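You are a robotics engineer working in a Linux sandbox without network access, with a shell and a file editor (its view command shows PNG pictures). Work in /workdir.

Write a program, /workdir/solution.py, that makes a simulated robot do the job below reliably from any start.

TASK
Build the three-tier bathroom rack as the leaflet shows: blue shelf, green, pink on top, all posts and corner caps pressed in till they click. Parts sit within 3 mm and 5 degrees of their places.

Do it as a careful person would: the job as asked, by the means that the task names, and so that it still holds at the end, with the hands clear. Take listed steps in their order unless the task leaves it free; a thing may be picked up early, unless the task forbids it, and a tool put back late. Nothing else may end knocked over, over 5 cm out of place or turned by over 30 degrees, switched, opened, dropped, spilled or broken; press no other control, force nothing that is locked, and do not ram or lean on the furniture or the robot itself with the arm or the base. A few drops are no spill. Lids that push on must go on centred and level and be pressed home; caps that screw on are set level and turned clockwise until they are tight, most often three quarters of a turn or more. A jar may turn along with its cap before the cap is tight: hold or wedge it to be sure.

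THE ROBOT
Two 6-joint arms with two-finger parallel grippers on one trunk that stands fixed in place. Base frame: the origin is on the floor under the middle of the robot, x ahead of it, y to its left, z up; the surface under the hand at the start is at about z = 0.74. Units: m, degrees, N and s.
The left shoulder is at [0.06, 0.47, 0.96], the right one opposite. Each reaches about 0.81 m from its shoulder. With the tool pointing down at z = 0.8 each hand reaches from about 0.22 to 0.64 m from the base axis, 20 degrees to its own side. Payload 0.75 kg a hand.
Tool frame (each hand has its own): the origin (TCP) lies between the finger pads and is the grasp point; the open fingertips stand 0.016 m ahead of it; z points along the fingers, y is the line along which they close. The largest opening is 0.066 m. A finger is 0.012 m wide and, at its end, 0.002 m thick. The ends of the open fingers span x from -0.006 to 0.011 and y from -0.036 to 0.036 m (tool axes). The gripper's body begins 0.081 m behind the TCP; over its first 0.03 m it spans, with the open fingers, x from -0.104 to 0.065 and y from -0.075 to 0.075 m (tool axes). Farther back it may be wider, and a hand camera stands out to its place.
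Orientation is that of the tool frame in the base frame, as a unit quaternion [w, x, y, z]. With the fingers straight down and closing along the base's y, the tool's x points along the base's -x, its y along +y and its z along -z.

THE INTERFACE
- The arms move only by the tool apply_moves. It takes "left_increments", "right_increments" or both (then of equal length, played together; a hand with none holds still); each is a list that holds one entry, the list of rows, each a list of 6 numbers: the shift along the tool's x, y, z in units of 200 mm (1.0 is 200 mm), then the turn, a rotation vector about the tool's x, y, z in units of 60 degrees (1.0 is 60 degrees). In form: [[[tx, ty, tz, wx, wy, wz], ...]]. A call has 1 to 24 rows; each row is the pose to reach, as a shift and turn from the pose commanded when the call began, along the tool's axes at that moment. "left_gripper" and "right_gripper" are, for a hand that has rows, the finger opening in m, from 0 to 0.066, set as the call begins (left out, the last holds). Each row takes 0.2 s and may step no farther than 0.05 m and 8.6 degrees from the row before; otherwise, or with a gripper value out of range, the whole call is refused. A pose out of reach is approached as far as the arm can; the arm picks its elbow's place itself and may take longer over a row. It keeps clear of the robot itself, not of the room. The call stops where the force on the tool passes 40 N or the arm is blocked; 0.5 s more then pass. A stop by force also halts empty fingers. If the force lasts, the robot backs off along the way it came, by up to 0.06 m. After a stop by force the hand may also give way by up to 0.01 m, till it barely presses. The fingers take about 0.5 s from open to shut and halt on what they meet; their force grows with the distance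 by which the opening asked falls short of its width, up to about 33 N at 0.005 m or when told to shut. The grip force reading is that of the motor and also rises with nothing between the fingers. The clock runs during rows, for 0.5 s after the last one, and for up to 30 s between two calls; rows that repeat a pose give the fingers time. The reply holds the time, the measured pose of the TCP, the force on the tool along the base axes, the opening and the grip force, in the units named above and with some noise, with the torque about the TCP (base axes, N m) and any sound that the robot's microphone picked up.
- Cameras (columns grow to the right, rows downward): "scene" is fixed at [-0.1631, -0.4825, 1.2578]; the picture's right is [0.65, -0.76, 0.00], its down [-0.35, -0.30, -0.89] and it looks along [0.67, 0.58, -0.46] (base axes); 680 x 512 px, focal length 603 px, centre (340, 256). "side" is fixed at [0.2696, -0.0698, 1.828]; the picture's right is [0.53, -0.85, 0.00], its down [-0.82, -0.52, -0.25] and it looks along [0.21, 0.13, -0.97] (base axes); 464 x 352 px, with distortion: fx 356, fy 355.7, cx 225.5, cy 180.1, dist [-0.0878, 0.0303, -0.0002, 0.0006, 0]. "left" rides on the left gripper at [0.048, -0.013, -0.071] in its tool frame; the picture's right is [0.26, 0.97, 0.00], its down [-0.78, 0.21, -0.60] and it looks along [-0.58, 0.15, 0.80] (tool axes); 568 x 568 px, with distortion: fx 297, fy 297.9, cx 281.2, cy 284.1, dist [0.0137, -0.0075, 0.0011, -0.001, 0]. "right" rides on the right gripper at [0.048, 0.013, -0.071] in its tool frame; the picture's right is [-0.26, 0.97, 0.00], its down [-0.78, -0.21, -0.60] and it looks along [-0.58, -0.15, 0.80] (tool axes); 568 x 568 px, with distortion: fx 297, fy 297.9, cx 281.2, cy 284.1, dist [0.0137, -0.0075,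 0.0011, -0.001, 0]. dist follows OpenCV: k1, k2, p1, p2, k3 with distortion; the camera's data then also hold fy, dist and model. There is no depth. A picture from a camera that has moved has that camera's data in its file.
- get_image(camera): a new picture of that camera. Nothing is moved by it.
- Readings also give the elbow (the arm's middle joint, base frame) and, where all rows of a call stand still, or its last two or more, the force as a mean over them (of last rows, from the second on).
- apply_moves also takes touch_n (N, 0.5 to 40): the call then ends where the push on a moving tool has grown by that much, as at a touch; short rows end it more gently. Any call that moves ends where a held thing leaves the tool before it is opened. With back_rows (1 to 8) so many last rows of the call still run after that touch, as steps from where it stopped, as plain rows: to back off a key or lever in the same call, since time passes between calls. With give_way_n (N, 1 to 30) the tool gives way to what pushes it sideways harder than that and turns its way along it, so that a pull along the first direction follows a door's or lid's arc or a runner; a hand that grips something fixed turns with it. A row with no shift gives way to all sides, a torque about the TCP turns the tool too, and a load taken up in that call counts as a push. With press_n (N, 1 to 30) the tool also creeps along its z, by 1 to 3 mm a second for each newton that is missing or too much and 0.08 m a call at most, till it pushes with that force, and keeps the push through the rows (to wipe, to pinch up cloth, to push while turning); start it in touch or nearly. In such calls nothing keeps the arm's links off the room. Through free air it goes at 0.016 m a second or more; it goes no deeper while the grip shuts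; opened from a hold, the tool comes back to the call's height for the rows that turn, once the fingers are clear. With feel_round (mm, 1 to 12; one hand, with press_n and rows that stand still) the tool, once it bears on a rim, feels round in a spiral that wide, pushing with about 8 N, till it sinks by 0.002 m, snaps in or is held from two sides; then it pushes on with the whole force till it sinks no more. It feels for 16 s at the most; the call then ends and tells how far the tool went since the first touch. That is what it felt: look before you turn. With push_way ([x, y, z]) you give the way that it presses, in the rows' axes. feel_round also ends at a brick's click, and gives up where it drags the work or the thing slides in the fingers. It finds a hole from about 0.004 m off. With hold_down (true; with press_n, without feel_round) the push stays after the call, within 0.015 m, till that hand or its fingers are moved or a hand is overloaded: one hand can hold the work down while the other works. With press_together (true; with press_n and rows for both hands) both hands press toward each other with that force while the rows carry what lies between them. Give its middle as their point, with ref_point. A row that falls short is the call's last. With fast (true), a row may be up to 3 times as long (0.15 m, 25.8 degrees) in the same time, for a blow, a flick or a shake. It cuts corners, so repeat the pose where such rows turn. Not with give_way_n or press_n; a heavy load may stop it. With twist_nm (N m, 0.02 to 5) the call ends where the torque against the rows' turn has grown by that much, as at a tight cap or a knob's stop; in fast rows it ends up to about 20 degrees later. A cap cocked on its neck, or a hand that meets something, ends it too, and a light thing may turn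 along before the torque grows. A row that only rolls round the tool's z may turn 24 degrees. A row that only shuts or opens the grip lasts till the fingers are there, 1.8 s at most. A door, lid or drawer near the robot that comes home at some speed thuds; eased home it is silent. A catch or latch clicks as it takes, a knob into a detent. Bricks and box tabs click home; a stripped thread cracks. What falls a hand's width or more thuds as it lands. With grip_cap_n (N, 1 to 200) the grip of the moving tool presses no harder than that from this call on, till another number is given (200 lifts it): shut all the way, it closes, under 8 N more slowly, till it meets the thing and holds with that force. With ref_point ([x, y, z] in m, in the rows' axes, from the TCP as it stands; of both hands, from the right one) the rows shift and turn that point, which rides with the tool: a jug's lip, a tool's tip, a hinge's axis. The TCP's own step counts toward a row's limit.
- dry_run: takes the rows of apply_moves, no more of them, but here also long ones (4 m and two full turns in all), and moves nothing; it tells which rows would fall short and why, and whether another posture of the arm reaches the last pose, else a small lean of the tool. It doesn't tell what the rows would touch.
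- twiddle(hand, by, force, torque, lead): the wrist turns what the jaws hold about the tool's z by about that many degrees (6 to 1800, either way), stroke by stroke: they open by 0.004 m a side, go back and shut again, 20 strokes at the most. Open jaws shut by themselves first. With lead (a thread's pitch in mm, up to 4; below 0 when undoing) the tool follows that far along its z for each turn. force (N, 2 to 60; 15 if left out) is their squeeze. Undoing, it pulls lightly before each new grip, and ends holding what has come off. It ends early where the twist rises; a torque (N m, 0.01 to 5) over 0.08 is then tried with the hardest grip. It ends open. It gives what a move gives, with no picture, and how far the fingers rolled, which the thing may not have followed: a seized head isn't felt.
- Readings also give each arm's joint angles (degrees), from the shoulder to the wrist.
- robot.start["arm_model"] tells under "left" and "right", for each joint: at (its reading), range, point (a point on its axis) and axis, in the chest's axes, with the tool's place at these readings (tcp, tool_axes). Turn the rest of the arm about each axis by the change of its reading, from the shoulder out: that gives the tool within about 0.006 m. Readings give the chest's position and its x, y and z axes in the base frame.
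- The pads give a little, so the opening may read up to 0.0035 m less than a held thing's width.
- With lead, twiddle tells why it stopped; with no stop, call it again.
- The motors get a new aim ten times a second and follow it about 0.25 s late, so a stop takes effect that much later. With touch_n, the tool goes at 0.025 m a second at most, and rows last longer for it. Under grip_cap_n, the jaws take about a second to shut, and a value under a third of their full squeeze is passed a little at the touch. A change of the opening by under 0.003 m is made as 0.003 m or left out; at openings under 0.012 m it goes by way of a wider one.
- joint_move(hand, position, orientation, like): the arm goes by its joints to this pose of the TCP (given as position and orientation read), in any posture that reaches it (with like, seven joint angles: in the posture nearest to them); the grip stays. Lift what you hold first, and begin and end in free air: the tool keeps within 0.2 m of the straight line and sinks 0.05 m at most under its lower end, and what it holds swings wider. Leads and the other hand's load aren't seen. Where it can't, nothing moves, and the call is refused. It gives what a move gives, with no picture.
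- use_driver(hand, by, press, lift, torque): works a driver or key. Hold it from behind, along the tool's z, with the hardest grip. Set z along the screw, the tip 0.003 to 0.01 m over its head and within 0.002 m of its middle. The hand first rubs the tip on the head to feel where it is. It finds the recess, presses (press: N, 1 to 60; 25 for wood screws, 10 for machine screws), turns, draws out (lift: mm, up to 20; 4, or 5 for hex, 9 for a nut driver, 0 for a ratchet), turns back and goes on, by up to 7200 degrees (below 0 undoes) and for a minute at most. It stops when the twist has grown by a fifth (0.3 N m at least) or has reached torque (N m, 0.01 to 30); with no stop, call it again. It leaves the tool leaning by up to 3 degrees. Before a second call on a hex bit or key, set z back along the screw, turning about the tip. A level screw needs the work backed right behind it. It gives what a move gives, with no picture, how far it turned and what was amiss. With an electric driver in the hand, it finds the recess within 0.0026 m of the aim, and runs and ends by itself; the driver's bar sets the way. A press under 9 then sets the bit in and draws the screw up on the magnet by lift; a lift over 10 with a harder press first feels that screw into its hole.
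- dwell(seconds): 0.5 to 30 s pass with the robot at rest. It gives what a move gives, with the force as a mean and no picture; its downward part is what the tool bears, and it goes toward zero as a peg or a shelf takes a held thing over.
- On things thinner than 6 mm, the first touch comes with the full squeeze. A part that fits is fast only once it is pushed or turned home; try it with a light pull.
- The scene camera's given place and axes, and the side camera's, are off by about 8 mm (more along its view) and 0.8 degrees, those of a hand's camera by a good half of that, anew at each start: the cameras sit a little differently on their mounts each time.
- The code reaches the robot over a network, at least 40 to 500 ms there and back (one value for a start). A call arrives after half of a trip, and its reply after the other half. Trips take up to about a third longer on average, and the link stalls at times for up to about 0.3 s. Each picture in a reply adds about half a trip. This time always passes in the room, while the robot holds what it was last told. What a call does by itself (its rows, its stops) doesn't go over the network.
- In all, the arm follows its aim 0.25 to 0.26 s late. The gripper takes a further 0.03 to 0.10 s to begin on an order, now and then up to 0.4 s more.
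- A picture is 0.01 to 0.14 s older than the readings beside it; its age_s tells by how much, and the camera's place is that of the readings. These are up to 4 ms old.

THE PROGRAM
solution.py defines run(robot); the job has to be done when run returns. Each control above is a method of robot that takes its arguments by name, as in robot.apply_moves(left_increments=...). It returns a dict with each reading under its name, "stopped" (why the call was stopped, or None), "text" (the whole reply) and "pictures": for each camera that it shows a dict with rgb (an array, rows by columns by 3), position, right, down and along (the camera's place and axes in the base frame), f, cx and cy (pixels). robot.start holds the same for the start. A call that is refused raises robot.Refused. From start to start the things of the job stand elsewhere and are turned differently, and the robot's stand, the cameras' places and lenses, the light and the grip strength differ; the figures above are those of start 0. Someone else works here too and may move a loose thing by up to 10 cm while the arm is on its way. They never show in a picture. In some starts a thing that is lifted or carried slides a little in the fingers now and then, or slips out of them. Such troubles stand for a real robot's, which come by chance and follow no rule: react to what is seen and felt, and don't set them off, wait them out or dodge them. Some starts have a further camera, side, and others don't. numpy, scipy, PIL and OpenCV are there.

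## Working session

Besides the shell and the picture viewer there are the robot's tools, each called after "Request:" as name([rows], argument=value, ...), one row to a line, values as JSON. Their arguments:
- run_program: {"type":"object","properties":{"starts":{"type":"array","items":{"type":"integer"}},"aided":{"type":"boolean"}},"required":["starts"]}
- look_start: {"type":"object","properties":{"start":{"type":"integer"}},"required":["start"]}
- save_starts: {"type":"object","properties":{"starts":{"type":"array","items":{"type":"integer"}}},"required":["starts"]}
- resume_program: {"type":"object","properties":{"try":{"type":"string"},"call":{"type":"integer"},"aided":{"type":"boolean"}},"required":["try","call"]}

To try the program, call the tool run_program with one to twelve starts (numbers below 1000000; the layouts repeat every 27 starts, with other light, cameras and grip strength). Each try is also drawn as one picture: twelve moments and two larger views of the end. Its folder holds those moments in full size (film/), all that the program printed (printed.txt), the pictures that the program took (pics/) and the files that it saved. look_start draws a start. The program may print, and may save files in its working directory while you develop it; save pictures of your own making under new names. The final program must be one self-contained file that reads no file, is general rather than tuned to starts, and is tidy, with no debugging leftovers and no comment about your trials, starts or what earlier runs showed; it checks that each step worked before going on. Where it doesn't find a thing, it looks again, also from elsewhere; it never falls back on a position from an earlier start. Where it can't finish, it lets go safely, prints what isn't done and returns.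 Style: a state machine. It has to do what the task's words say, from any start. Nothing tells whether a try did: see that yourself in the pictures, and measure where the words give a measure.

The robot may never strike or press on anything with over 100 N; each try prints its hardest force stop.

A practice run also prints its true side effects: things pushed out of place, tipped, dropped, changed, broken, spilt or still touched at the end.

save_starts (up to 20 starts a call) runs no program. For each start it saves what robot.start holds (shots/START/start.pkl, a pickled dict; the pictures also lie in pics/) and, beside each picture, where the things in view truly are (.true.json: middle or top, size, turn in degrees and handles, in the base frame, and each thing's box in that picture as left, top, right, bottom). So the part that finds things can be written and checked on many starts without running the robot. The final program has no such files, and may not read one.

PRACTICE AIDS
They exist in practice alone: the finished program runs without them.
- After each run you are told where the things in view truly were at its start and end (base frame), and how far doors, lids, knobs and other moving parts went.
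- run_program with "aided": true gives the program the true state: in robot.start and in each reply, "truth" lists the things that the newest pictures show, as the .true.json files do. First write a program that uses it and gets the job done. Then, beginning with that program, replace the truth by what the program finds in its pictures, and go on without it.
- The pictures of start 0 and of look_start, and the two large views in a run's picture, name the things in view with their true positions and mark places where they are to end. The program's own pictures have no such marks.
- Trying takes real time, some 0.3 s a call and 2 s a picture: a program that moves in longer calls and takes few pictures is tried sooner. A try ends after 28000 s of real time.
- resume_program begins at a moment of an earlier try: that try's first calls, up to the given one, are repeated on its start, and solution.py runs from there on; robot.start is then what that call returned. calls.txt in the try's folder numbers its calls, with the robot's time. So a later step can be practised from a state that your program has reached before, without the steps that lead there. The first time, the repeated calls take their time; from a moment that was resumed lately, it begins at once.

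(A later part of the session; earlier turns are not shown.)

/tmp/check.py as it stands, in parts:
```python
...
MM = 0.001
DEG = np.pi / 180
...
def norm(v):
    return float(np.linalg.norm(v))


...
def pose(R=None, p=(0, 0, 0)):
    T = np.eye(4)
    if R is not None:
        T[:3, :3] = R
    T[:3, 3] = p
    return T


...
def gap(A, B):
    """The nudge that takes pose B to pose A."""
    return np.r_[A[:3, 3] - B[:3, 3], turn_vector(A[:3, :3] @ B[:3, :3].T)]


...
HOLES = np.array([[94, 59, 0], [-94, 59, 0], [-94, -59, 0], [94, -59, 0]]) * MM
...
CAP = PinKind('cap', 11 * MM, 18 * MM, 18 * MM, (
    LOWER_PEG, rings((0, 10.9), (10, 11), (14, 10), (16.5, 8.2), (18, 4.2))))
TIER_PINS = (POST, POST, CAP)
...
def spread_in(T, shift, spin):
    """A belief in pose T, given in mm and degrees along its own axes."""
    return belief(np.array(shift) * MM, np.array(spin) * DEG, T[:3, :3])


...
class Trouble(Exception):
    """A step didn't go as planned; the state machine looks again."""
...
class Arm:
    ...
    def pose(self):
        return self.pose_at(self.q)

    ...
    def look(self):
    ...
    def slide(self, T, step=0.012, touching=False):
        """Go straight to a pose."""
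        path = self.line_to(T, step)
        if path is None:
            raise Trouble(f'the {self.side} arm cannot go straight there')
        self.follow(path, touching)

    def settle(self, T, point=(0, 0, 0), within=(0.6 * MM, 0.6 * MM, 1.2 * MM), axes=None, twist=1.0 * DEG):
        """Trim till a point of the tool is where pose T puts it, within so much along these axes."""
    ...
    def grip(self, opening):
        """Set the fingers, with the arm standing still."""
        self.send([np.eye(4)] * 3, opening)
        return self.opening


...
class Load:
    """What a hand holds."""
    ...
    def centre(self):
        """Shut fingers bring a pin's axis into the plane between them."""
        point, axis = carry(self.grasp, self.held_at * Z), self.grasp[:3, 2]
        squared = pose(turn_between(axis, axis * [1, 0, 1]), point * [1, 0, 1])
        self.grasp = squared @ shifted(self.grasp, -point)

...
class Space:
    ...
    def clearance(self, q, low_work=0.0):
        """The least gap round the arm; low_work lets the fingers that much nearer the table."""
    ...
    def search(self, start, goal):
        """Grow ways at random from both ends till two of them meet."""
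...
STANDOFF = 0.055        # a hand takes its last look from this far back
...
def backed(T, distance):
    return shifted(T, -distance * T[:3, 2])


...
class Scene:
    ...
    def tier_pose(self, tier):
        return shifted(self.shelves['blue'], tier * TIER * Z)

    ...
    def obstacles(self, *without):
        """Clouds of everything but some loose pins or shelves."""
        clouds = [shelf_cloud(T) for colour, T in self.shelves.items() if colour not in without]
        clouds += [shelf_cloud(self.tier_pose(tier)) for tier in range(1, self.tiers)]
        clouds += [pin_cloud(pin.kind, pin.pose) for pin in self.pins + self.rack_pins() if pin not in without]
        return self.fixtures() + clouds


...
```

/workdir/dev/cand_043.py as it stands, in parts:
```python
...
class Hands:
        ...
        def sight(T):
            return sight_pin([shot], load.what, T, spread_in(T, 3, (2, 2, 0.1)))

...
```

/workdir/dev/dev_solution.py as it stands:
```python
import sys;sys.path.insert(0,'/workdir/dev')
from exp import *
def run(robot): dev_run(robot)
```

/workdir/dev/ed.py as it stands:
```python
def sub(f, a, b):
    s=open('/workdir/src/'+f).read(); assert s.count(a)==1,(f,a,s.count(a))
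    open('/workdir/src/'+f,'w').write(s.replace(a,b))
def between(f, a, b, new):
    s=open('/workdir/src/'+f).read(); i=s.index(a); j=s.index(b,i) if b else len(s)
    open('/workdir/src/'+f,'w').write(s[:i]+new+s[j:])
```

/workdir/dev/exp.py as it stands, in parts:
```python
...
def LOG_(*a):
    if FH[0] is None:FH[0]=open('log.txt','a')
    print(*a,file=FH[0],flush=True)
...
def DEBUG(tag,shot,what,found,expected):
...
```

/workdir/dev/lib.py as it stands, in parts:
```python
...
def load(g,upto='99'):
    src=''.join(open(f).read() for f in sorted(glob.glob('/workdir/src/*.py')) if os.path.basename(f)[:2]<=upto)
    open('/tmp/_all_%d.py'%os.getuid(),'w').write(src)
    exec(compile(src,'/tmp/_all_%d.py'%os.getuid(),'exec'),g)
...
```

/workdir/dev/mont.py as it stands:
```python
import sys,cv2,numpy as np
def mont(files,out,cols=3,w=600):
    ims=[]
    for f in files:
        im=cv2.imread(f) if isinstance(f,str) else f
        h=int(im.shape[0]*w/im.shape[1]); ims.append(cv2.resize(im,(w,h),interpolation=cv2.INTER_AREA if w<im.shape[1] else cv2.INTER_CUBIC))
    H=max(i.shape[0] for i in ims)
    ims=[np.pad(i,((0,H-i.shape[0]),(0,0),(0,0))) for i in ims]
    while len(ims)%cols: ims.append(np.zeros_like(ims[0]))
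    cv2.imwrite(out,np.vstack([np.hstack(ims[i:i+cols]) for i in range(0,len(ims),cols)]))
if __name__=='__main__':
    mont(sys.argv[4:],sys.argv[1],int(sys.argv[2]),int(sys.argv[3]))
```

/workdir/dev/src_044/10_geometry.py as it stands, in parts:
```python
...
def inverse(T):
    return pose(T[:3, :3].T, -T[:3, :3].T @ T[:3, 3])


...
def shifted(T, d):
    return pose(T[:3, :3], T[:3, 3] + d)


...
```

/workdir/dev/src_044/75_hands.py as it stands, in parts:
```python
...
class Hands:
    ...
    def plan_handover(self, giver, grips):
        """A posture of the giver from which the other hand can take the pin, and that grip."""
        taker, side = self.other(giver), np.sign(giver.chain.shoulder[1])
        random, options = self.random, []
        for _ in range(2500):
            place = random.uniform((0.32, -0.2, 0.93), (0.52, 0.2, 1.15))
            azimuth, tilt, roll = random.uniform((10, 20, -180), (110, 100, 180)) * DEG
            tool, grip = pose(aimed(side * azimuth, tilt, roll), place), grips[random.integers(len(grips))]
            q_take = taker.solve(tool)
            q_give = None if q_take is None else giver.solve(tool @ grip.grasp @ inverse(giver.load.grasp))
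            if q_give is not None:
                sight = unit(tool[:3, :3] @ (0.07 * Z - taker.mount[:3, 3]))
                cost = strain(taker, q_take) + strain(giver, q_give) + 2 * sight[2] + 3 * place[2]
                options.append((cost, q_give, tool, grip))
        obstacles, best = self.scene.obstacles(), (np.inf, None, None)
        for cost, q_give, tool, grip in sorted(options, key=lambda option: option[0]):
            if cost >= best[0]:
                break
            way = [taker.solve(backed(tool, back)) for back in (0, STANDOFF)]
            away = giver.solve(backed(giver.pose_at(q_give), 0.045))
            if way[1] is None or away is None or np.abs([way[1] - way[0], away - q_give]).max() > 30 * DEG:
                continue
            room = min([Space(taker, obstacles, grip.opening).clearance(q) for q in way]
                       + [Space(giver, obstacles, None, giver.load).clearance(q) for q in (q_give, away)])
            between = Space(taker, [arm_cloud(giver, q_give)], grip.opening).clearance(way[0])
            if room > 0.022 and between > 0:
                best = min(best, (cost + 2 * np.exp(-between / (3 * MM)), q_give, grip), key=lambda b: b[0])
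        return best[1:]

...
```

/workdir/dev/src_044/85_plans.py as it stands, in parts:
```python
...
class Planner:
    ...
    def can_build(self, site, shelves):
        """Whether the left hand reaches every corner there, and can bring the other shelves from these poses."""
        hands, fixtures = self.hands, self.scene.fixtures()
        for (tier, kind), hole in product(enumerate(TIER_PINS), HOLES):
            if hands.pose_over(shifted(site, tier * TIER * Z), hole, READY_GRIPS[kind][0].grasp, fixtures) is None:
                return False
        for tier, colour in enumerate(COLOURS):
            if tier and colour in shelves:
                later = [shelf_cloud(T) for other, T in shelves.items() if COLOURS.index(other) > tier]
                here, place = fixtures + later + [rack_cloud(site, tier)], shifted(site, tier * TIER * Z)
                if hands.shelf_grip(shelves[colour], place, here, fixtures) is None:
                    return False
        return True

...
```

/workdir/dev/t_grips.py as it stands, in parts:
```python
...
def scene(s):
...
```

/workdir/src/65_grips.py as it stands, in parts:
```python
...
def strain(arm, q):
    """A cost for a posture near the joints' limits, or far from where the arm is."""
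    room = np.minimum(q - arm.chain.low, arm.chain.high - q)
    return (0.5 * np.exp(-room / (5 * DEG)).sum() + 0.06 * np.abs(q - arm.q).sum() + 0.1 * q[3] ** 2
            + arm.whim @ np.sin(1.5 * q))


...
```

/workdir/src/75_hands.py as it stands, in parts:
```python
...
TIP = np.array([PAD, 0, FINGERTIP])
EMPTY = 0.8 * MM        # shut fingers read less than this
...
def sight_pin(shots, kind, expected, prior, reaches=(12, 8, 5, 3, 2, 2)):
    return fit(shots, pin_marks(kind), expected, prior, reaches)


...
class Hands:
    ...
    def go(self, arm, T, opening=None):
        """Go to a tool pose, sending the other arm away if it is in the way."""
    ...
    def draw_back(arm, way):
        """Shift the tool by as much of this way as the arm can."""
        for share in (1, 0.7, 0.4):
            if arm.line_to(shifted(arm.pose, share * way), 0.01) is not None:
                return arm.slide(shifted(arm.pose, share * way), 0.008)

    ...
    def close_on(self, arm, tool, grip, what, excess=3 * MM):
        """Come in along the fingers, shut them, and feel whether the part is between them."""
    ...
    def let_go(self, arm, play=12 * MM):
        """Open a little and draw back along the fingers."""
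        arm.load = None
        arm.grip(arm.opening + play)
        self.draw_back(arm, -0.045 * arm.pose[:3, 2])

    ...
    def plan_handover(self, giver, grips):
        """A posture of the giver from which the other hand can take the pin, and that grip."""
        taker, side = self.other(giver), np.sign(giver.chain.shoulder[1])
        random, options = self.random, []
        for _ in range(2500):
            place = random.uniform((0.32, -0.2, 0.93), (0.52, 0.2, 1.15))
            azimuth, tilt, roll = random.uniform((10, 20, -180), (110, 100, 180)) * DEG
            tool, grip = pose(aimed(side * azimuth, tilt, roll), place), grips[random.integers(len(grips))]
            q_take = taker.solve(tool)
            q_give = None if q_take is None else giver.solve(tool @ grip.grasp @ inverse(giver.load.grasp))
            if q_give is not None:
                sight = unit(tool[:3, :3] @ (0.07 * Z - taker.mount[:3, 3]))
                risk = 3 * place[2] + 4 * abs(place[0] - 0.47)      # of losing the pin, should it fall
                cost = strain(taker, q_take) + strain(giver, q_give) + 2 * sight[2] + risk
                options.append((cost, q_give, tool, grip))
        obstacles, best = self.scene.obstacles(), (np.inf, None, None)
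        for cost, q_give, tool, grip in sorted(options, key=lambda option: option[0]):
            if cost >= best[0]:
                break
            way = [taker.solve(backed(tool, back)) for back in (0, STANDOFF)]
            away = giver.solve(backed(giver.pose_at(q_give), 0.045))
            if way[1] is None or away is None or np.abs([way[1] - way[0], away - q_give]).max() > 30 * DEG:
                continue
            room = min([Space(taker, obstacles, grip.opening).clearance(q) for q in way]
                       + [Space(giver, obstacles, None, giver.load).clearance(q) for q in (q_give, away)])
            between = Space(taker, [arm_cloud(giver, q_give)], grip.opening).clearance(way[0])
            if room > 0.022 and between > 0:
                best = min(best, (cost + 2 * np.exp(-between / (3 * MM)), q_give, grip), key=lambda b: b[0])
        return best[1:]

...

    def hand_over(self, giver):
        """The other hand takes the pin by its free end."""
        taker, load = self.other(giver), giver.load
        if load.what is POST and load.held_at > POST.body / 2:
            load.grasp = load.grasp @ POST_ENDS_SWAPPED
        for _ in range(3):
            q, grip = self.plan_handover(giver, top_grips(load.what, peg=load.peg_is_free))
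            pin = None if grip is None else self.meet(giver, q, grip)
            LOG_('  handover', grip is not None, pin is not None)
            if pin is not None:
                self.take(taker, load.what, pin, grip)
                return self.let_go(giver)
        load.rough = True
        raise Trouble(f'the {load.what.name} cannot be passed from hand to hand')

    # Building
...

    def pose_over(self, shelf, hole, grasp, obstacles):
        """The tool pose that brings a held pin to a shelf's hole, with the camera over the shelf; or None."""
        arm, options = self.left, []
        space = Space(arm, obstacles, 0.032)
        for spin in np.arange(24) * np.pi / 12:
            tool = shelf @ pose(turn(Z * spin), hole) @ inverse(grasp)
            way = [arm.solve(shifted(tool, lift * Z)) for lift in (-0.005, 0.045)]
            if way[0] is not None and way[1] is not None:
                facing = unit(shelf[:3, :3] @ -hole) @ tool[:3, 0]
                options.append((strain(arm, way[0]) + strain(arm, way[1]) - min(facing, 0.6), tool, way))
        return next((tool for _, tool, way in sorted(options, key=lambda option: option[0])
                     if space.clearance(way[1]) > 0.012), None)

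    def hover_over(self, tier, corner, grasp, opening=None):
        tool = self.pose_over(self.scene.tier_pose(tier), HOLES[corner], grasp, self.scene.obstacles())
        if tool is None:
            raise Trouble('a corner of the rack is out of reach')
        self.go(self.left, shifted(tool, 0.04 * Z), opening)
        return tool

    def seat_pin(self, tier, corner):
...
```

```bash
cd /workdir/dev; cat t_plan.py | head -50; ls v | head; cd ../runs/049_start511; python ../../dev/mont.py /workdir/v/m.jpg 2 750 d073_gauge.jpg d074_tier.jpg d075_gauge.jpg d076_tier.jpg
```

```text
from lib import *
import lib
from t_grips import scene as tscene
rooms=pickle.load(open('/workdir/v/rooms.pkl','rb'))
leaf=pickle.load(open('/workdir/v/leaf.pkl','rb'))
lib.LOG_=lambda *a:print(*a)
def job(s):
    st=pickle.load(open(f'/workdir/shots/{s}/start.pkl','rb'));J=Job(Fake(st));sc=J.scene
    J.left.calibrated=J.right.calibrated=True
    sh,stand,pins=tscene(s);sc.shelves=sh;sc.stand=stand;sc.pins=[Pin(k,T) for k,T in pins]
    front,wall,lx=rooms[s][:3]
    far=max([carry(T,outline(SHELF_HALF,0,.1))[:,0].max() for c,T in sh.items() if c=='blue']+[p.middle[0] for p in sc.pins if p.middle[1]>-.15])
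    sc.front,sc.wall=front,wall;lx=max(lx,far+.02,.62)
    _,k,x0,y0,y1=leaf.get(s,(0,0,.72,-.05,.35));y0=min(y0,y1-.42);y1=max(y1,y0+.42)
    sc.leaflet=beads((x0+k*y0,y0,TABLE),(x0+k*y1,y1,TABLE),.01)
    sc.border=min([p.middle[1] for p in sc.pins]+list(carry(stand,outline(STAND_HALF,0,.1))[:,1]))-.12
    sc.charted,sc.stale=True,False
    return J
def plot(J,name=None):
    S=420;sc=J.scene
    px=lambda p:(int((0.9-p[1])*S),int((0.85-p[0])*S))
    im=np.full((int(.7*S),int(1.4*S),3),235,np.uint8)
    for sh in(.47,-.47):
        for r in(.545,.66):cv2.circle(im,px((.06,sh)),int(r*S),(190,190,190),1)
    cv2.line(im,px((sc.front,1)),px((sc.front,-1)),(0,0,0),1);cv2.line(im,px((0,sc.wall)),px((1,sc.wall)),(0,0,0),1)
    for p in sc.leaflet:cv2.circle(im,px(p),1,(0,0,0))
    R=lambda T,h:np.array([px(p) for p in carry(T,outline(h,0,1))]).reshape(-1,1,2)
    for c,T in sc.shelves.items():cv2.fillPoly(im,[R(T,SHELF_HALF)],{'blue':(200,100,0),'green':(0,160,0),'pink':(160,90,220)}[c])
    cv2.fillPoly(im,[R(sc.stand,STAND_HALF)],(90,170,210))
    if J.planner.site is not None:cv2.polylines(im,[R(J.planner.site,SHELF_HALF)],True,(0,0,0),2)
    for p in sc.pins:
        if p.upright:cv2.circle(im,px(p.middle),3,(0,0,0),-1)
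        else:cv2.line(im,px(carry(p.pose,-PEG*Z)),px(p.pose[:3,3]),(0,0,255),3);cv2.line(im,px(carry(p.pose,4*MM*Z)),px(carry(p.pose,(p.kind.top-4*MM)*Z)),(0,0,255),7)
    cv2.putText(im,str(name),(3,15),0,.6,(0,0,0));return im
if __name__=='__main__':
    ims=[]
    for s in map(int,sys.argv[2:]):
        J=job(s);t=time.time();P=J.planner
        try:
            for k in range(4):
                r=P.choose_site()
                if r is None:break
                for pin in P.in_the_way(r[1]):J.scene.pins.remove(pin)
                J.scene.shelves[r[0]]=r[1]
        except Trouble as e:r=e
        print(s,k,r,round(time.time()-t,1),flush=True);ims.append(plot(J,s))
    mont(ims,sys.argv[1],3,588)ls: cannot access 'v': No such file or directory
```

View /workdir/v/m.jpg

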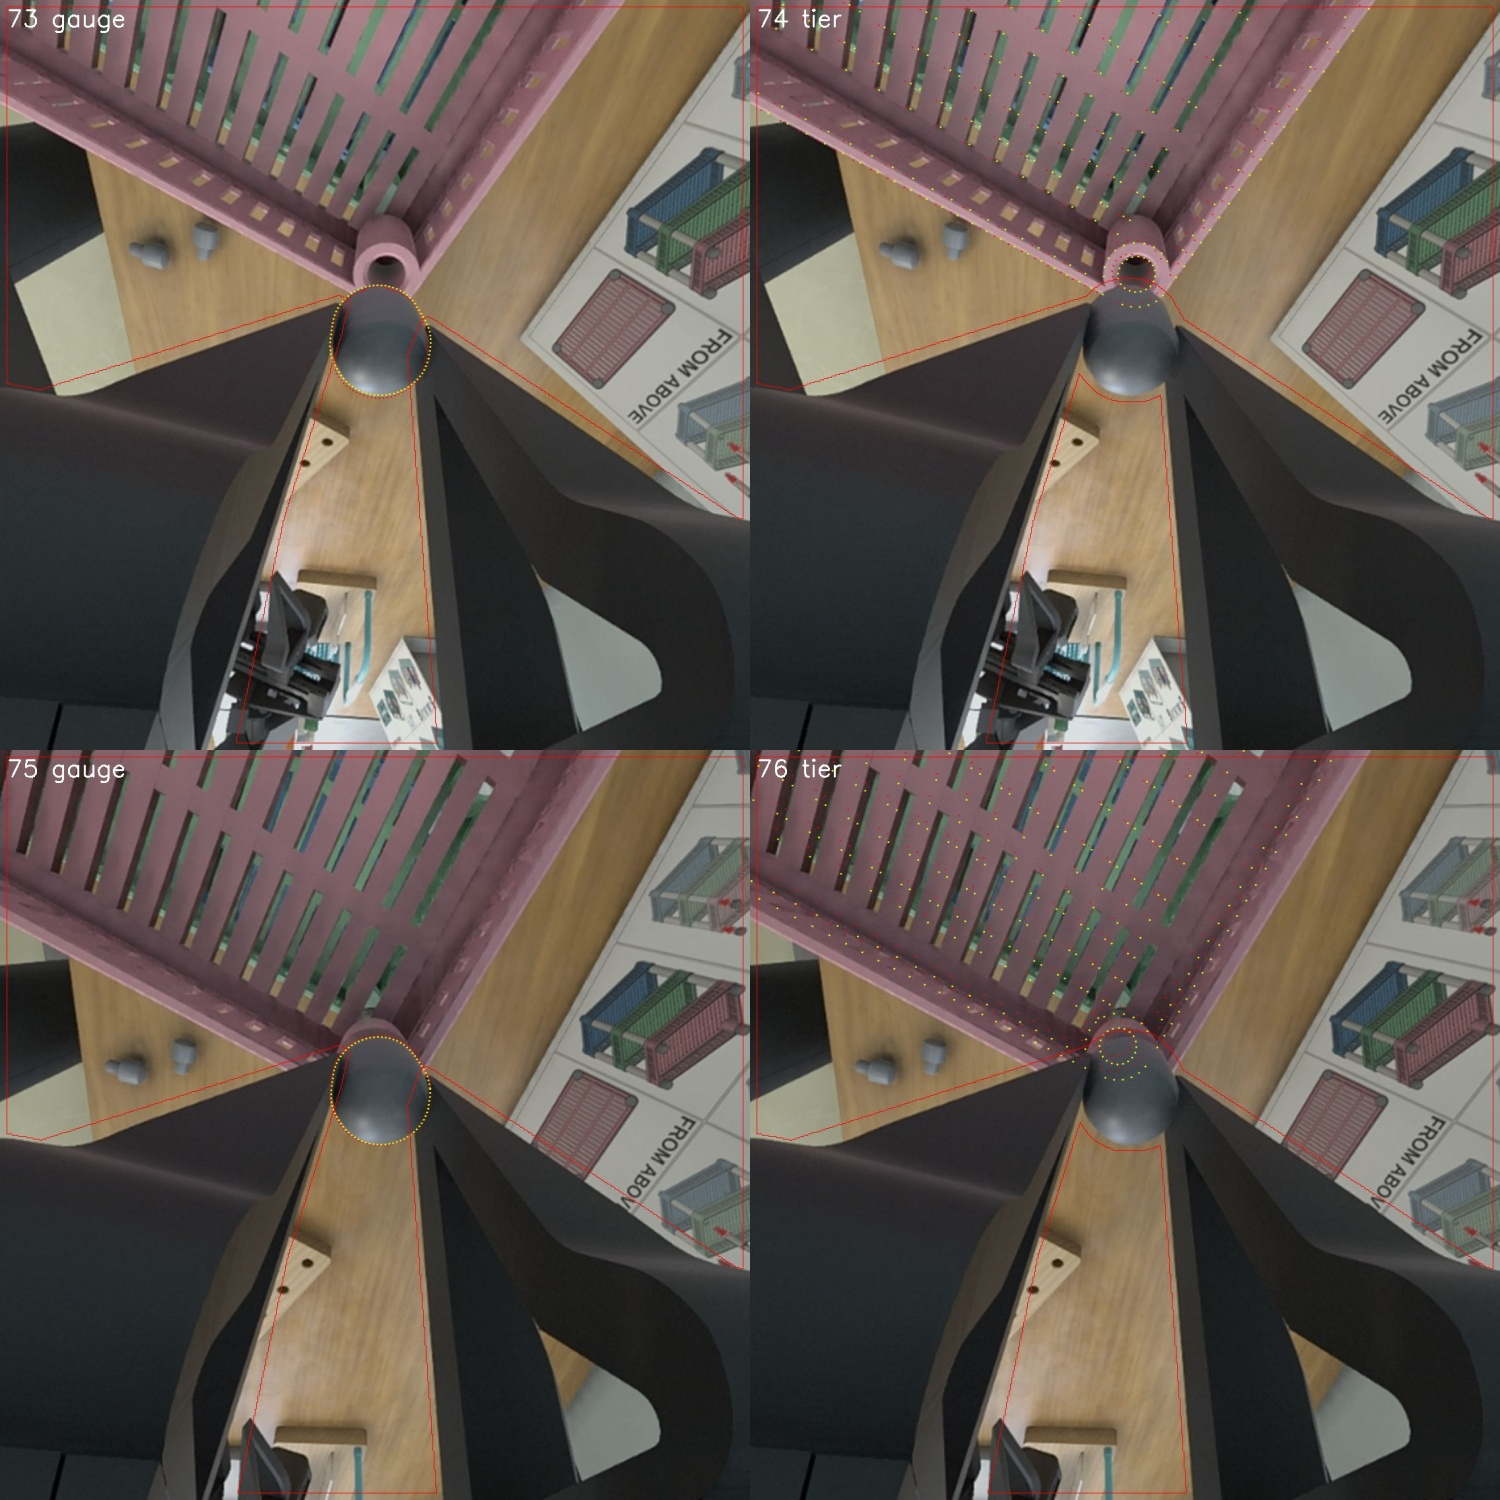

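```bash
cd /workdir/runs; awk '$2>=567 && $2<=583' 049_start511/moves.txt | cut -c1-150; grep -A3 "#570\]" 049_start511/log.txt | cut -c1-170; python - <<'E'
import glob,re,numpy as np
np.set_printoptions(precision=1,suppress=True,linewidth=200)
# giver's reading before the taker's look, and after it has opened
for f in sorted(glob.glob('049*/moves.txt'))+sorted(glob.glob('041*/moves.txt'))[:2]:
    L=[]
    for l in open(f):
        m=re.search(r'# (\d+) (\w) t ([\d.]+) rows (\d+) p \[(.*?)\] F \[(.*?)\] w ([\d.]+) ([\d.]+) ?(.*)',l)
        if m:L.append((int(m[1]),m[2],np.array(m[5].split(),float),float(m[7]),m[9]))
    out=[]
    for i,a in enumerate(L):
        if a[1]=='r' and "'right_gripper': 0.0}" in a[4] and i+1<len(L) and L[i+1][1]=='l':
            j=next((j for j in range(i+1,len(L)) if L[j][1]=='r'),None)
            if j and 'right_gripper' in L[j][4] and j-i<12: out.append((a[3]>0.012 and 'P' or 'C',round(np.linalg.norm(L[j][2]-a[2]),1)))
    print(f[:12],' '.join(f'{k}{d}' for k,d in out))
E
```

```text
   # 567 r t 1184.0 rows 13 p [ 436.5 -103.7  916.3] F [-8.9, -5.0, 1.6] w 0.0103 28.4  
   # 568 l t 1189.3 rows 22 p [388.3 -56.7 980.1] F [-5.2, 9.6, -1.4] w 0.0382 0.0 {'left_gripper': 0.038} 
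   # 569 r t 1190.6 rows 3 p [ 437.  -102.6  917.2] F [-4.1, -2.9, 1.1] w 0.0103 27.6 {'right_gripper': 0.0} 
   # 571 l t 1193.2 rows 5 p [406.3 -82.6 952.6] F [-5.5, 11.2, -0.8] w 0.0382 0.1  
   # 573 l t 1194.9 rows 2 p [406.9 -85.2 946.6] F [-5.5, 11.0, -0.1] w 0.0382 0.1  
   # 574 l t 1196.1 rows 2 p [408.8 -84.5 946.9] F [-6.8, 10.5, 0.2] w 0.0382 0.1  
   # 575 l t 1197.3 rows 2 p [409.6 -85.3 946.3] F [-5.3, 10.0, -0.3] w 0.0382 0.1  
   # 576 l t 1198.5 rows 2 p [409.4 -85.6 946. ] F [-2.6, 6.5, 1.3] w 0.0382 0.0  
   # 577 l t 1199.7 rows 2 p [408.5 -86.7 946.7] F [4.0, -5.5, -0.1] w 0.0382 0.1  
   # 578 l t 1200.9 rows 2 p [408.2 -86.6 945.8] F [6.7, -11.2, 0.6] w 0.0382 0.0  
   # 579 l t 1202.2 rows 2 p [408.6 -89.2 944.5] F [-6.8, 11.2, -2.0] w 0.0382 0.0  
   # 580 l t 1203.8 rows 3 p [409.7 -88.6 944.3] F [-0.5, 3.3, 3.0] w 0.0205 28.3 {'left_gripper': 0.0} 
   # 581 r t 1205.3 rows 3 p [ 438.4 -102.7  917. ] F [-1.4, -1.2, 1.7] w 0.0227 0.0 {'right_gripper': 0.0223} 
   # 582 r t 1207.5 rows 7 p [ 443.9 -142.4  935.5] F [8.7, 4.2, -4.3] w 0.0227 0.1  
   # 583 l t 1211.4 rows 14 p [ 474.8   71.4 1021.5] F [2.1, -2.1, -2.5] w 0.0205 28.4  
  [71 #570] take l cap share 1.00 hits 86 moved(tool) [-1.09 -1.02 -0.31] [ 0.95  0.58 -0.01] in tool [ 4.52  3.34 69.65]
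  handover True True
  [72 #572] closer l cap share 0.94 hits 117 moved(tool) [ 0.12  0.09 -0.18] [0.09 0.98 0.01] in tool [ 0.95 -1.25 28.6 ]
  shut on cap 20.5 of 22.0 [-1.09  1.62  0.18]
049_start428 P1.7 P2.4 P0.9 P0.8 P1.3 P1.7 P1.8 P4.3 C3.5 C4.1 C1.7 C4.7
049_start501 P1.0 P1.3
049_start505 P1.2 P0.2 P0.7 P1.5 P1.6 P1.3 P1.0 P2.2 C0.9 C0.8 C1.3
049_start511 P1.2 P1.1 P1.2 P1.4 P0.9 P0.9 P0.8 P1.1 C0.8 C1.4 C2.9 C2.1
041_start254 P1.0 P0.4 P1.3 P1.5 P1.9 P1.3 P2.9 C3.9 C1.9 C1.5 C1.7
041_start255 P1.6 P1.2 P1.7 P2.7 P1.6 P1.6 P2.6 C1.7 C1.3 C1.0
```

```bash
cd /workdir/dev; cp src_044/75_hands.py ../src/75_hands.py; python - <<'E'
from ed import *
f='75_hands.py'
between(f,'    def close_on(self','    def let_go(self','''    def close_on(self, arm, tool, grip, what):
        """Come in along the fingers and shut them."""
        arm.slide(backed(tool, 4 * MM))
        arm.settle(backed(tool, 2 * MM), TIP, (0.8 * MM, 1.2 * MM, 1.8 * MM), twist=1.5 * DEG)
        if norm(gap(tool, arm.pose)[:3]) > 6 * MM:
            raise Trouble(f'something is in the way of the {arm.side} hand')
        arm.slide(tool, touching=True)
        self.shut_on(arm, grip, what)

    def shut_on(self, arm, grip, what, excess=3 * MM):
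        """Shut the fingers, and feel whether the part is between them."""
        width = arm.grip(0)
        LOG_('  shut on', what, round(width / MM, 1), 'of', grip.width / MM)
        if not max(grip.width - 5 * MM, EMPTY) < width < grip.width + excess:
            arm.grip(grip.opening)
            self.draw_back(arm, -STANDOFF * arm.pose[:3, 2])
            raise Trouble(f'the {arm.side} hand shut to {width / MM:.1f} mm on a {what}')

''')
E
sed -n '/def close_on/,/def gauge_pin/p' ../src/75_hands.py; cat ed.py
```

```text
    def close_on(self, arm, tool, grip, what):
        """Come in along the fingers and shut them."""
        arm.slide(backed(tool, 4 * MM))
        arm.settle(backed(tool, 2 * MM), TIP, (0.8 * MM, 1.2 * MM, 1.8 * MM), twist=1.5 * DEG)
        if norm(gap(tool, arm.pose)[:3]) > 6 * MM:
            raise Trouble(f'something is in the way of the {arm.side} hand')
        arm.slide(tool, touching=True)
        self.shut_on(arm, grip, what)

    def shut_on(self, arm, grip, what, excess=3 * MM):
        """Shut the fingers, and feel whether the part is between them."""
        width = arm.grip(0)
        LOG_('  shut on', what, round(width / MM, 1), 'of', grip.width / MM)
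        if not max(grip.width - 5 * MM, EMPTY) < width < grip.width + excess:
            arm.grip(grip.opening)
            self.draw_back(arm, -STANDOFF * arm.pose[:3, 2])
            raise Trouble(f'the {arm.side} hand shut to {width / MM:.1f} mm on a {what}')

    def let_go(self, arm, play=12 * MM):
        """Open a little and draw back along the fingers."""
        arm.load = None
        arm.grip(arm.opening + play)
        self.draw_back(arm, -0.045 * arm.pose[:3, 2])

    def gauge_pin(self, arm, shot):
def sub(f, a, b):
    s=open('/workdir/src/'+f).read(); assert s.count(a)==1,(f,a,s.count(a))
    open('/workdir/src/'+f,'w').write(s.replace(a,b))
def between(f, a, b, new):
    s=open('/workdir/src/'+f).read(); i=s.index(a); j=s.index(b,i) if b else len(s)
    open('/workdir/src/'+f,'w').write(s[:i]+new+s[j:])
```

```bash
cd /workdir/dev; python - <<'E'
from ed import *
f='75_hands.py'
sub(f,'''                cost = strain(taker, q_take) + strain(giver, q_give) + 2 * sight[2] + 3 * place[2]
''','''                risk = 3 * place[2] + 4 * abs(place[0] - 0.47)      # of losing the pin, should it fall
                cost = strain(taker, q_take) + strain(giver, q_give) + 2 * sight[2] + risk
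''')
sub(f,'''    def hand_over(self, giver):
''','''    def take_head(self, taker, cap, grip):
        """Shut on the head of an offered cap, and give its pose.

        The giver's fingers lie just behind the head, and its arm creeps, so this is done by eye.
        """
        taker.slide(backed(cap @ inverse(grip.grasp), 5 * MM))
        for _ in range(7):
            shot = taker.look()
            found = sight_pin([shot], CAP, cap, spread_in(cap, 3, (0.3, 0.3, 0.1)))
            DEBUG('closer', shot, CAP, found, cap)
            cap = found.pose if found.share > 0.6 else cap
            if np.abs(gap(inverse(taker.pose) @ cap, grip.grasp)[:3] - 0.5 * MM * Z).max() < 2 * MM:
                self.shut_on(taker, grip, CAP.name, excess=-0.5 * MM)
                return cap
            taker.settle(cap @ inverse(grip.grasp), TIP, 1.2 * MM, twist=2 * DEG)
        raise Trouble(f'the {taker.side} hand does not come into line with the cap')

    def hand_over(self, giver):
''')
sub(f,'''            if pin is not None:
                self.close_on(taker, pin @ inverse(grip.grasp), grip, load.what.name)
                taker.load = Load(load.what, inverse(taker.pose) @ pin)
                taker.load.centre()
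                return self.let_go(giver)
''','''            if pin is None:
                continue
            if load.what is CAP and not load.peg_is_free:
                pin = self.take_head(taker, pin, grip)
            else:
                self.close_on(taker, pin @ inverse(grip.grasp), grip, load.what.name)
            taker.load = Load(load.what, inverse(taker.pose) @ pin)
            taker.load.centre()
            return self.let_go(giver)
''')
sub(f,'''    def pose_over(self, shelf, hole, grasp, obstacles):
''','''    def pose_over(self, shelf, hole, grasp, obstacles, room=0.012):
''')
sub(f,'if space.clearance(way[1]) > 0.012), None)','if space.clearance(way[1]) > room), None)')
sub(f,'''        tool = self.pose_over(self.scene.tier_pose(tier), HOLES[corner], grasp, self.scene.obstacles())
        if tool is None:
            raise Trouble('a corner of the rack is out of reach')
        self.go(self.left, shifted(tool, 0.04 * Z), opening)
        return tool
''','''        for room in (0.012, 0.006, 0.001):
            tool = self.pose_over(self.scene.tier_pose(tier), HOLES[corner], grasp, self.scene.obstacles(), room)
            if tool is not None:
                self.go(self.left, shifted(tool, 0.04 * Z), opening)
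                return tool
        raise Trouble('a corner of the rack is out of reach')
''')
f='85_plans.py'
sub(f,'''        for (tier, kind), hole in product(enumerate(TIER_PINS), HOLES):
''','''        spare = 0.0 if self.scene.seated else 5 * MM
        for (tier, kind), hole in product(enumerate(TIER_PINS), HOLES + spare * np.sign(HOLES)):
''')
E
grep -n "def gap" -A5 ../src/10_geometry.py; grep -n "9, 5.5" ../src/65_grips.py
(timeout 560 python t_plan.py /workdir/v/m.jpg $(seq 0 13) 2>&1 | grep -v "place" | tr '\n' ';' > /tmp/a.txt &  timeout 560 python t_plan.py /workdir/v/m2.jpg $(seq 14 26) 2>&1 | grep -v "  place" | tr '\n' ';' > /tmp/b.txt; wait); cat /tmp/a.txt; echo; cat /tmp/b.txt
```

```text
80:def gap(A, B):
81-    """The nudge that takes pose B to pose A."""
82-    return np.r_[A[:3, 3] - B[:3, 3], turn_vector(A[:3, :3] @ B[:3, :3].T)]
83-
84-
85-def flat_pose(x, y, z, yaw):
27:    holds = {POST: ((55, 11, 18), (75.5, 4.5, 12)), CAP: ((9, 5.5, 22), (-9.5, 5.5, 12))}
0 1 None 1.0;1 1 None 1.2;2 1 None 0.9;3 1 None 1.1;4 1 None 1.3;5 0 None 0.1;6 2 None 6.0;7 1 None 1.6;8 1 None 1.2;9 1 None 1.0;10 1 None 1.3;11 1 None 1.4;12 0 None 0.1;13 1 None 1.3;
14 1 None 0.9;15 1 None 1.1;16 1 None 1.6;17 2 None 5.3;18 1 None 1.5;19 2 None 5.9;20 1 None 1.1;21 1 None 1.1;22 1 None 0.9;23 1 None 0.9;24 1 None 0.9;25 2 None 4.6;26 1 None 1.2;
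```

```bash
cd /workdir/dev; python build.py /tmp/check.py; cp dev_solution.py ../solution.py
```

```text
unused local reach hull_marks
unused local reach measure
2623 lines
```

Request:
run_program(starts=[501,511,519,530,541,552], aided=true)

```text
start 501: the program ran to its end; ended at 1137 s after 647 calls; force stops 0; side effects: none; picture: runs/050_start501/film.png
truly, at the start (base frame, m): blue shelf middle [0.392, 0.066, 0.761], turned -129.0 degrees; green shelf middle [0.353, 0.39, 0.757], turned -77.0 degrees; pink shelf middle [0.575, 0.424, 0.757], turned 87.0 degrees; rack post middle [0.501, -0.216, 0.795], turned 77.0 degrees; rack post middle [0.489, -0.266, 0.795], turned 77.0 degrees; rack post middle [0.477, -0.317, 0.795], turned 77.0 degrees; rack post middle [0.465, -0.368, 0.795], turned 77.0 degrees; rack post middle [0.444, -0.203, 0.795], turned 77.0 degrees; rack post middle [0.432, -0.253, 0.795], turned 77.0 degrees; rack post middle [0.421, -0.304, 0.795], turned 77.0 degrees; rack post middle [0.409, -0.355, 0.795], turned 77.0 degrees; corner cap middle [0.572, 0.047, 0.751], turned 103.0 degrees; corner cap middle [0.564, -0.167, 0.751], turned -177.0 degrees; corner cap middle [0.35, -0.173, 0.751], turned 100.0 degrees; corner cap middle [0.273, -0.271, 0.751], turned 109.0 degrees; post stand middle [0.426, -0.279, 0.751], turned -103.0 degrees
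truly, at the end (base frame, m): blue shelf middle [0.356, 0.188, 0.761], turned -169.0 degrees; green shelf middle [0.355, 0.188, 0.865], turned -169.0 degrees; pink shelf middle [0.355, 0.188, 0.965], turned 11.0 degrees; rack post middle [0.437, 0.263, 0.815], turned -155.0 degrees; rack post middle [0.459, 0.147, 0.815], turned 9.0 degrees; rack post middle [0.274, 0.113, 0.815], turned -152.0 degrees; rack post middle [0.437, 0.263, 0.915], turned -21.0 degrees; rack post middle [0.253, 0.229, 0.815], turned 70.0 degrees; rack post middle [0.252, 0.229, 0.915], turned 99.0 degrees; rack post middle [0.274, 0.113, 0.915], turned 129.0 degrees; rack post middle [0.459, 0.147, 0.915], turned -99.0 degrees; corner cap middle [0.437, 0.264, 0.984], turned -128.0 degrees; corner cap middle [0.274, 0.113, 0.984], turned 91.0 degrees; corner cap middle [0.458, 0.148, 0.984], turned -126.0 degrees; corner cap middle [0.252, 0.229, 0.984], turned -79.0 degrees; post stand middle [0.423, -0.28, 0.751], turned -103.0 degrees
[647 1136s] The rack is built.
[647 1136s] end: setbacks 0 detours 1 cpu 60 MB 400

start 511: the program ran to its end; ended at 1438 s after 706 calls; force stops 0; side effects: none; picture: runs/050_start511/film.png
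truly, at the start (base frame, m): blue shelf middle [0.54, 0.182, 0.761], turned 83.0 degrees; green shelf middle [0.337, 0.352, 0.757], turned -89.0 degrees; pink shelf middle [0.54, 0.478, 0.757], turned -76.0 degrees; rack post middle [0.483, -0.136, 0.795], turned 63.0 degrees; rack post middle [0.459, -0.182, 0.795], turned 63.0 degrees; rack post middle [0.435, -0.229, 0.795], turned 63.0 degrees; rack post middle [0.411, -0.275, 0.795], turned 63.0 degrees; rack post middle [0.432, -0.109, 0.795], turned 63.0 degrees; rack post middle [0.408, -0.156, 0.795], turned 63.0 degrees; rack post middle [0.384, -0.202, 0.795], turned 63.0 degrees; rack post middle [0.36, -0.248, 0.795], turned 63.0 degrees; corner cap middle [0.342, 0.088, 0.751], turned -99.0 degrees; corner cap middle [0.292, 0.067, 0.751], turned 172.0 degrees; corner cap middle [0.582, -0.034, 0.751], turned 124.0 degrees; corner cap middle [0.533, -0.361, 0.751], turned 173.0 degrees; post stand middle [0.396, -0.179, 0.751], turned -117.0 degrees
truly, at the end (base frame, m): blue shelf middle [0.414, 0.271, 0.761], turned 158.0 degrees; green shelf middle [0.415, 0.271, 0.865], turned 158.0 degrees; pink shelf middle [0.415, 0.271, 0.965], turned 158.0 degrees; rack post middle [0.349, 0.36, 0.815], turned 35.0 degrees; rack post middle [0.48, 0.181, 0.915], turned -174.0 degrees; rack post middle [0.524, 0.291, 0.915], turned 81.0 degrees; rack post middle [0.48, 0.181, 0.815], turned -129.0 degrees; rack post middle [0.523, 0.291, 0.815], turned 35.0 degrees; rack post middle [0.305, 0.251, 0.915], turned 140.0 degrees; rack post middle [0.349, 0.361, 0.915], turned 20.0 degrees; rack post middle [0.305, 0.251, 0.815], turned 170.0 degrees; corner cap middle [0.349, 0.36, 0.984], turned -68.0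 degrees; corner cap middle [0.524, 0.291, 0.984], turned -126.0 degrees; corner cap middle [0.481, 0.181, 0.984], turned 148.0 degrees; corner cap middle [0.306, 0.251, 0.984], turned 53.0 degrees; post stand middle [0.391, -0.182, 0.751], turned -118.0 degrees
[706 1438s] The rack is built.
[706 1438s] end: setbacks 0 detours 1 cpu 63 MB 402

start 519: the program ran to its end; ended at 2045 s after 840 calls; force stops 0; side effects: none; picture: runs/050_start519/film.png
truly, at the start (base frame, m): blue shelf middle [0.446, 0.072, 0.761], turned -173.0 degrees; green shelf middle [0.374, 0.39, 0.757], turned -77.0 degrees; pink shelf middle [0.681, 0.442, 0.757], turned 126.0 degrees; rack post middle [0.592, -0.104, 0.795], turned 85.0 degrees; rack post middle [0.588, -0.155, 0.795], turned 85.0 degrees; rack post middle [0.584, -0.207, 0.795], turned 85.0 degrees; rack post middle [0.58, -0.259, 0.795], turned 85.0 degrees; rack post middle [0.534, -0.099, 0.795], turned 85.0 degrees; rack post middle [0.53, -0.151, 0.795], turned 85.0 degrees; rack post middle [0.526, -0.203, 0.795], turned 85.0 degrees; rack post middle [0.522, -0.255, 0.795], turned 85.0 degrees; corner cap middle [0.64, -0.031, 0.751], turned 118.0 degrees; corner cap middle [0.425, -0.257, 0.751], turned 176.0 degrees; corner cap middle [0.633, -0.131, 0.751], turned -156.0 degrees; corner cap middle [0.45, -0.305, 0.751], turned -160.0 degrees; post stand middle [0.528, -0.177, 0.751], turned -95.0 degrees
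truly, at the end (base frame, m): blue shelf middle [0.425, 0.258, 0.761], turned 57.0 degrees; green shelf middle [0.425, 0.258, 0.865], turned -123.0 degrees; pink shelf middle [0.425, 0.258, 0.965], turned 57.0 degrees; rack post middle [0.325, 0.211, 0.915], turned -131.0 degrees; rack post middle [0.526, 0.305, 0.915], turned -46.0 degrees; rack post middle [0.325, 0.21, 0.815], turned -35.0 degrees; rack post middle [0.526, 0.305, 0.815], turned -13.0 degrees; rack post middle [0.426, 0.369, 0.915], turned 114.0 degrees; rack post middle [0.424, 0.147, 0.915], turned -72.0 degrees; rack post middle [0.426, 0.369, 0.815], turned 63.0 degrees; rack post middle [0.425, 0.147, 0.815], turned -178.0 degrees; corner cap middle [0.424, 0.147, 0.984], turned 61.0 degrees; corner cap middle [0.426, 0.369, 0.984], turned -119.0 degrees; corner cap middle [0.526, 0.305, 0.984], turned -121.0 degrees; corner cap middle [0.325, 0.211, 0.984], turned -7.0 degrees; short divider middle [0.485, -0.645, 0.783], turned -90.0 degrees
[117 292s] move_shelf: the blue shelf is not where it was
[711 1741s] fetch_pin: a cap is not where it was
[840 2044s] The rack is built.
[840 2044s] end: setbacks 0 detours 3 cpu 275 MB 409

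start 530: the program ran to its end; ended at 1315 s after 691 calls; force stops 0; side effects: none; picture: runs/050_start530/film.png
truly, at the start (base frame, m): blue shelf middle [0.53, 0.142, 0.761], turned 10.0 degrees; green shelf middle [0.396, 0.395, 0.757], turned -68.0 degrees; pink shelf middle [0.659, 0.425, 0.757], turned -90.0 degrees; rack post middle [0.525, -0.041, 0.795], turned 67.0 degrees; rack post middle [0.504, -0.089, 0.795], turned 67.0 degrees; rack post middle [0.484, -0.137, 0.795], turned 67.0 degrees; rack post middle [0.463, -0.185, 0.795], turned 67.0 degrees; rack post middle [0.472, -0.018, 0.795], turned 67.0 degrees; rack post middle [0.451, -0.066, 0.795], turned 67.0 degrees; rack post middle [0.431, -0.114, 0.795], turned 67.0 degrees; rack post middle [0.41, -0.162, 0.795], turned 67.0 degrees; corner cap middle [0.448, -0.225, 0.751], turned 87.0 degrees; corner cap middle [0.595, -0.035, 0.751], turned 177.0 degrees; corner cap middle [0.385, -0.344, 0.751], turned -110.0 degrees; corner cap middle [0.354, -0.267, 0.751], turned -40.0 degrees; post stand middle [0.441, -0.09, 0.751], turned -113.0 degrees
truly, at the end (base frame, m): blue shelf middle [0.392, 0.302, 0.761], turned -90.0 degrees; green shelf middle [0.392, 0.302, 0.865], turned 90.0 degrees; pink shelf middle [0.392, 0.302, 0.965], turned -90.0 degrees; rack post middle [0.334, 0.208, 0.915], turned -21.0 degrees; rack post middle [0.452, 0.208, 0.915], turned -37.0 degrees; rack post middle [0.333, 0.395, 0.815], turned 68.0 degrees; rack post middle [0.452, 0.208, 0.815], turned -69.0 degrees; rack post middle [0.332, 0.396, 0.915], turned 40.0 degrees; rack post middle [0.45, 0.396, 0.915], turned 24.0 degrees; rack post middle [0.334, 0.207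, 0.815], turned 179.0 degrees; rack post middle [0.451, 0.396, 0.815], turned 39.0 degrees; corner cap middle [0.451, 0.208, 0.984], turned 172.0 degrees; corner cap middle [0.333, 0.208, 0.984], turned 91.0 degrees; corner cap middle [0.332, 0.396, 0.984], turned -56.0 degrees; corner cap middle [0.45, 0.396, 0.984], turned -60.0 degrees; short divider middle [0.485, -0.645, 0.783], turned -90.0 degrees
[691 1315s] The rack is built.
[691 1315s] end: setbacks 0 detours 1 cpu 69 MB 404

start 541: the program ran to its end; ended at 1436 s after 792 calls; force stops 0; side effects: none; picture: runs/050_start541/film.png
truly, at the start (base frame, m): blue shelf middle [0.537, 0.255, 0.761], turned 1.0 degrees; green shelf middle [0.41, 0.531, 0.757], turned -60.0 degrees; pink shelf middle [0.637, 0.533, 0.757], turned -87.0 degrees; rack post middle [0.497, 0.023, 0.795], turned 89.0 degrees; rack post middle [0.496, -0.029, 0.795], turned 89.0 degrees; rack post middle [0.495, -0.081, 0.795], turned 89.0 degrees; rack post middle [0.495, -0.133, 0.795], turned 89.0 degrees; rack post middle [0.439, 0.023, 0.795], turned 89.0 degrees; rack post middle [0.438, -0.029, 0.795], turned 89.0 degrees; rack post middle [0.437, -0.081, 0.795], turned 89.0 degrees; rack post middle [0.437, -0.133, 0.795], turned 89.0 degrees; corner cap middle [0.635, 0.062, 0.751], turned -60.0 degrees; corner cap middle [0.402, -0.22, 0.751], turned -43.0 degrees; corner cap middle [0.628, -0.105, 0.751], turned 55.0 degrees; corner cap middle [0.316, -0.138, 0.751], turned 16.0 degrees; post stand middle [0.438, -0.055, 0.751], turned -91.0 degrees
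truly, at the end (base frame, m): blue shelf middle [0.392, 0.275, 0.761], turned -1.0 degrees; green shelf middle [0.391, 0.275, 0.865], turned 179.0 degrees; pink shelf middle [0.391, 0.275, 0.965], turned 179.0 degrees; rack post middle [0.485, 0.215, 0.915], turned 45.0 degrees; rack post middle [0.297, 0.217, 0.915], turned 166.0 degrees; rack post middle [0.298, 0.335, 0.915], turned 45.0 degrees; rack post middle [0.485, 0.215, 0.815], turned -134.0 degrees; rack post middle [0.486, 0.333, 0.815], turned 61.0 degrees; rack post middle [0.486, 0.333, 0.915], turned 61.0 degrees; rack post middle [0.298, 0.335, 0.815], turned 166.0 degrees; rack post middle [0.297, 0.217, 0.815], turned -105.0 degrees; corner cap middle [0.486, 0.333, 0.984], turned -112.0 degrees; corner cap middle [0.484, 0.215, 0.984], turned -36.0 degrees; corner cap middle [0.298, 0.335, 0.984], turned -68.0 degrees; corner cap middle [0.296, 0.217, 0.984], turned 88.0 degrees; short divider middle [0.485, -0.545, 0.783], turned -90.0 degrees
[161 336s] fetch_pin: the left hand has no grip on a post
[578 1063s] fetch_pin: a cap is not where it was
[792 1436s] The rack is built.
[792 1436s] end: setbacks 0 detours 2 cpu 79 MB 402

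start 552: the program ran to its end; ended at 1676 s after 807 calls; force stops 0; side effects: none; picture: runs/050_start552/film.png
truly, at the start (base frame, m): blue shelf middle [0.42, 0.302, 0.761], turned 74.0 degrees; green shelf middle [0.361, 0.581, 0.757], turned -84.0 degrees; pink shelf middle [0.596, 0.657, 0.757], turned 20.0 degrees; rack post middle [0.506, 0.067, 0.795], turned 87.0 degrees; rack post middle [0.503, 0.015, 0.795], turned 87.0 degrees; rack post middle [0.5, -0.037, 0.795], turned 87.0 degrees; rack post middle [0.497, -0.089, 0.795], turned 87.0 degrees; rack post middle [0.448, 0.07, 0.795], turned 87.0 degrees; rack post middle [0.445, 0.018, 0.795], turned 87.0 degrees; rack post middle [0.442, -0.034, 0.795], turned 87.0 degrees; rack post middle [0.439, -0.086, 0.795], turned 87.0 degrees; corner cap middle [0.577, 0.361, 0.751], turned -126.0 degrees; corner cap middle [0.567, 0.269, 0.751], turned 127.0 degrees; corner cap middle [0.62, -0.069, 0.751], turned 5.0 degrees; corner cap middle [0.307, -0.051, 0.751], turned 104.0 degrees; post stand middle [0.443, -0.008, 0.751], turned -93.0 degrees
truly, at the end (base frame, m): blue shelf middle [0.419, 0.301, 0.761], turned 74.0 degrees; green shelf middle [0.419, 0.301, 0.865], turned -106.0 degrees; pink shelf middle [0.419, 0.301, 0.965], turned 74.0 degrees; rack post middle [0.502, 0.375, 0.915], turned 10.0 degrees; rack post middle [0.45, 0.194, 0.915], turned 3.0 degrees; rack post middle [0.388, 0.408, 0.915], turned 33.0 degrees; rack post middle [0.45, 0.195, 0.815], turned -133.0 degrees; rack post middle [0.389, 0.408, 0.815], turned -79.0 degrees; rack post middle [0.337, 0.227, 0.915], turned -132.0 degrees; rack post middle [0.502, 0.375, 0.815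], turned -42.0 degrees; rack post middle [0.336, 0.227, 0.815], turned -147.0 degrees; corner cap middle [0.501, 0.376, 0.984], turned 134.0 degrees; corner cap middle [0.336, 0.227, 0.984], turned 3.0 degrees; corner cap middle [0.45, 0.195, 0.984], turned 73.0 degrees; corner cap middle [0.388, 0.408, 0.984], turned -121.0 degrees; grey dish middle [0.363, -0.46, 0.751], turned -90.0 degrees
[504 1031s] fetch_pin: the right arm was stopped: out of reach
[600 1242s] pass_pin: the right hand shut to 17.5 mm on a cap
[807 1676s] The rack is built.
[807 1676s] end: setbacks 0 detours 2 cpu 80 MB 402
```

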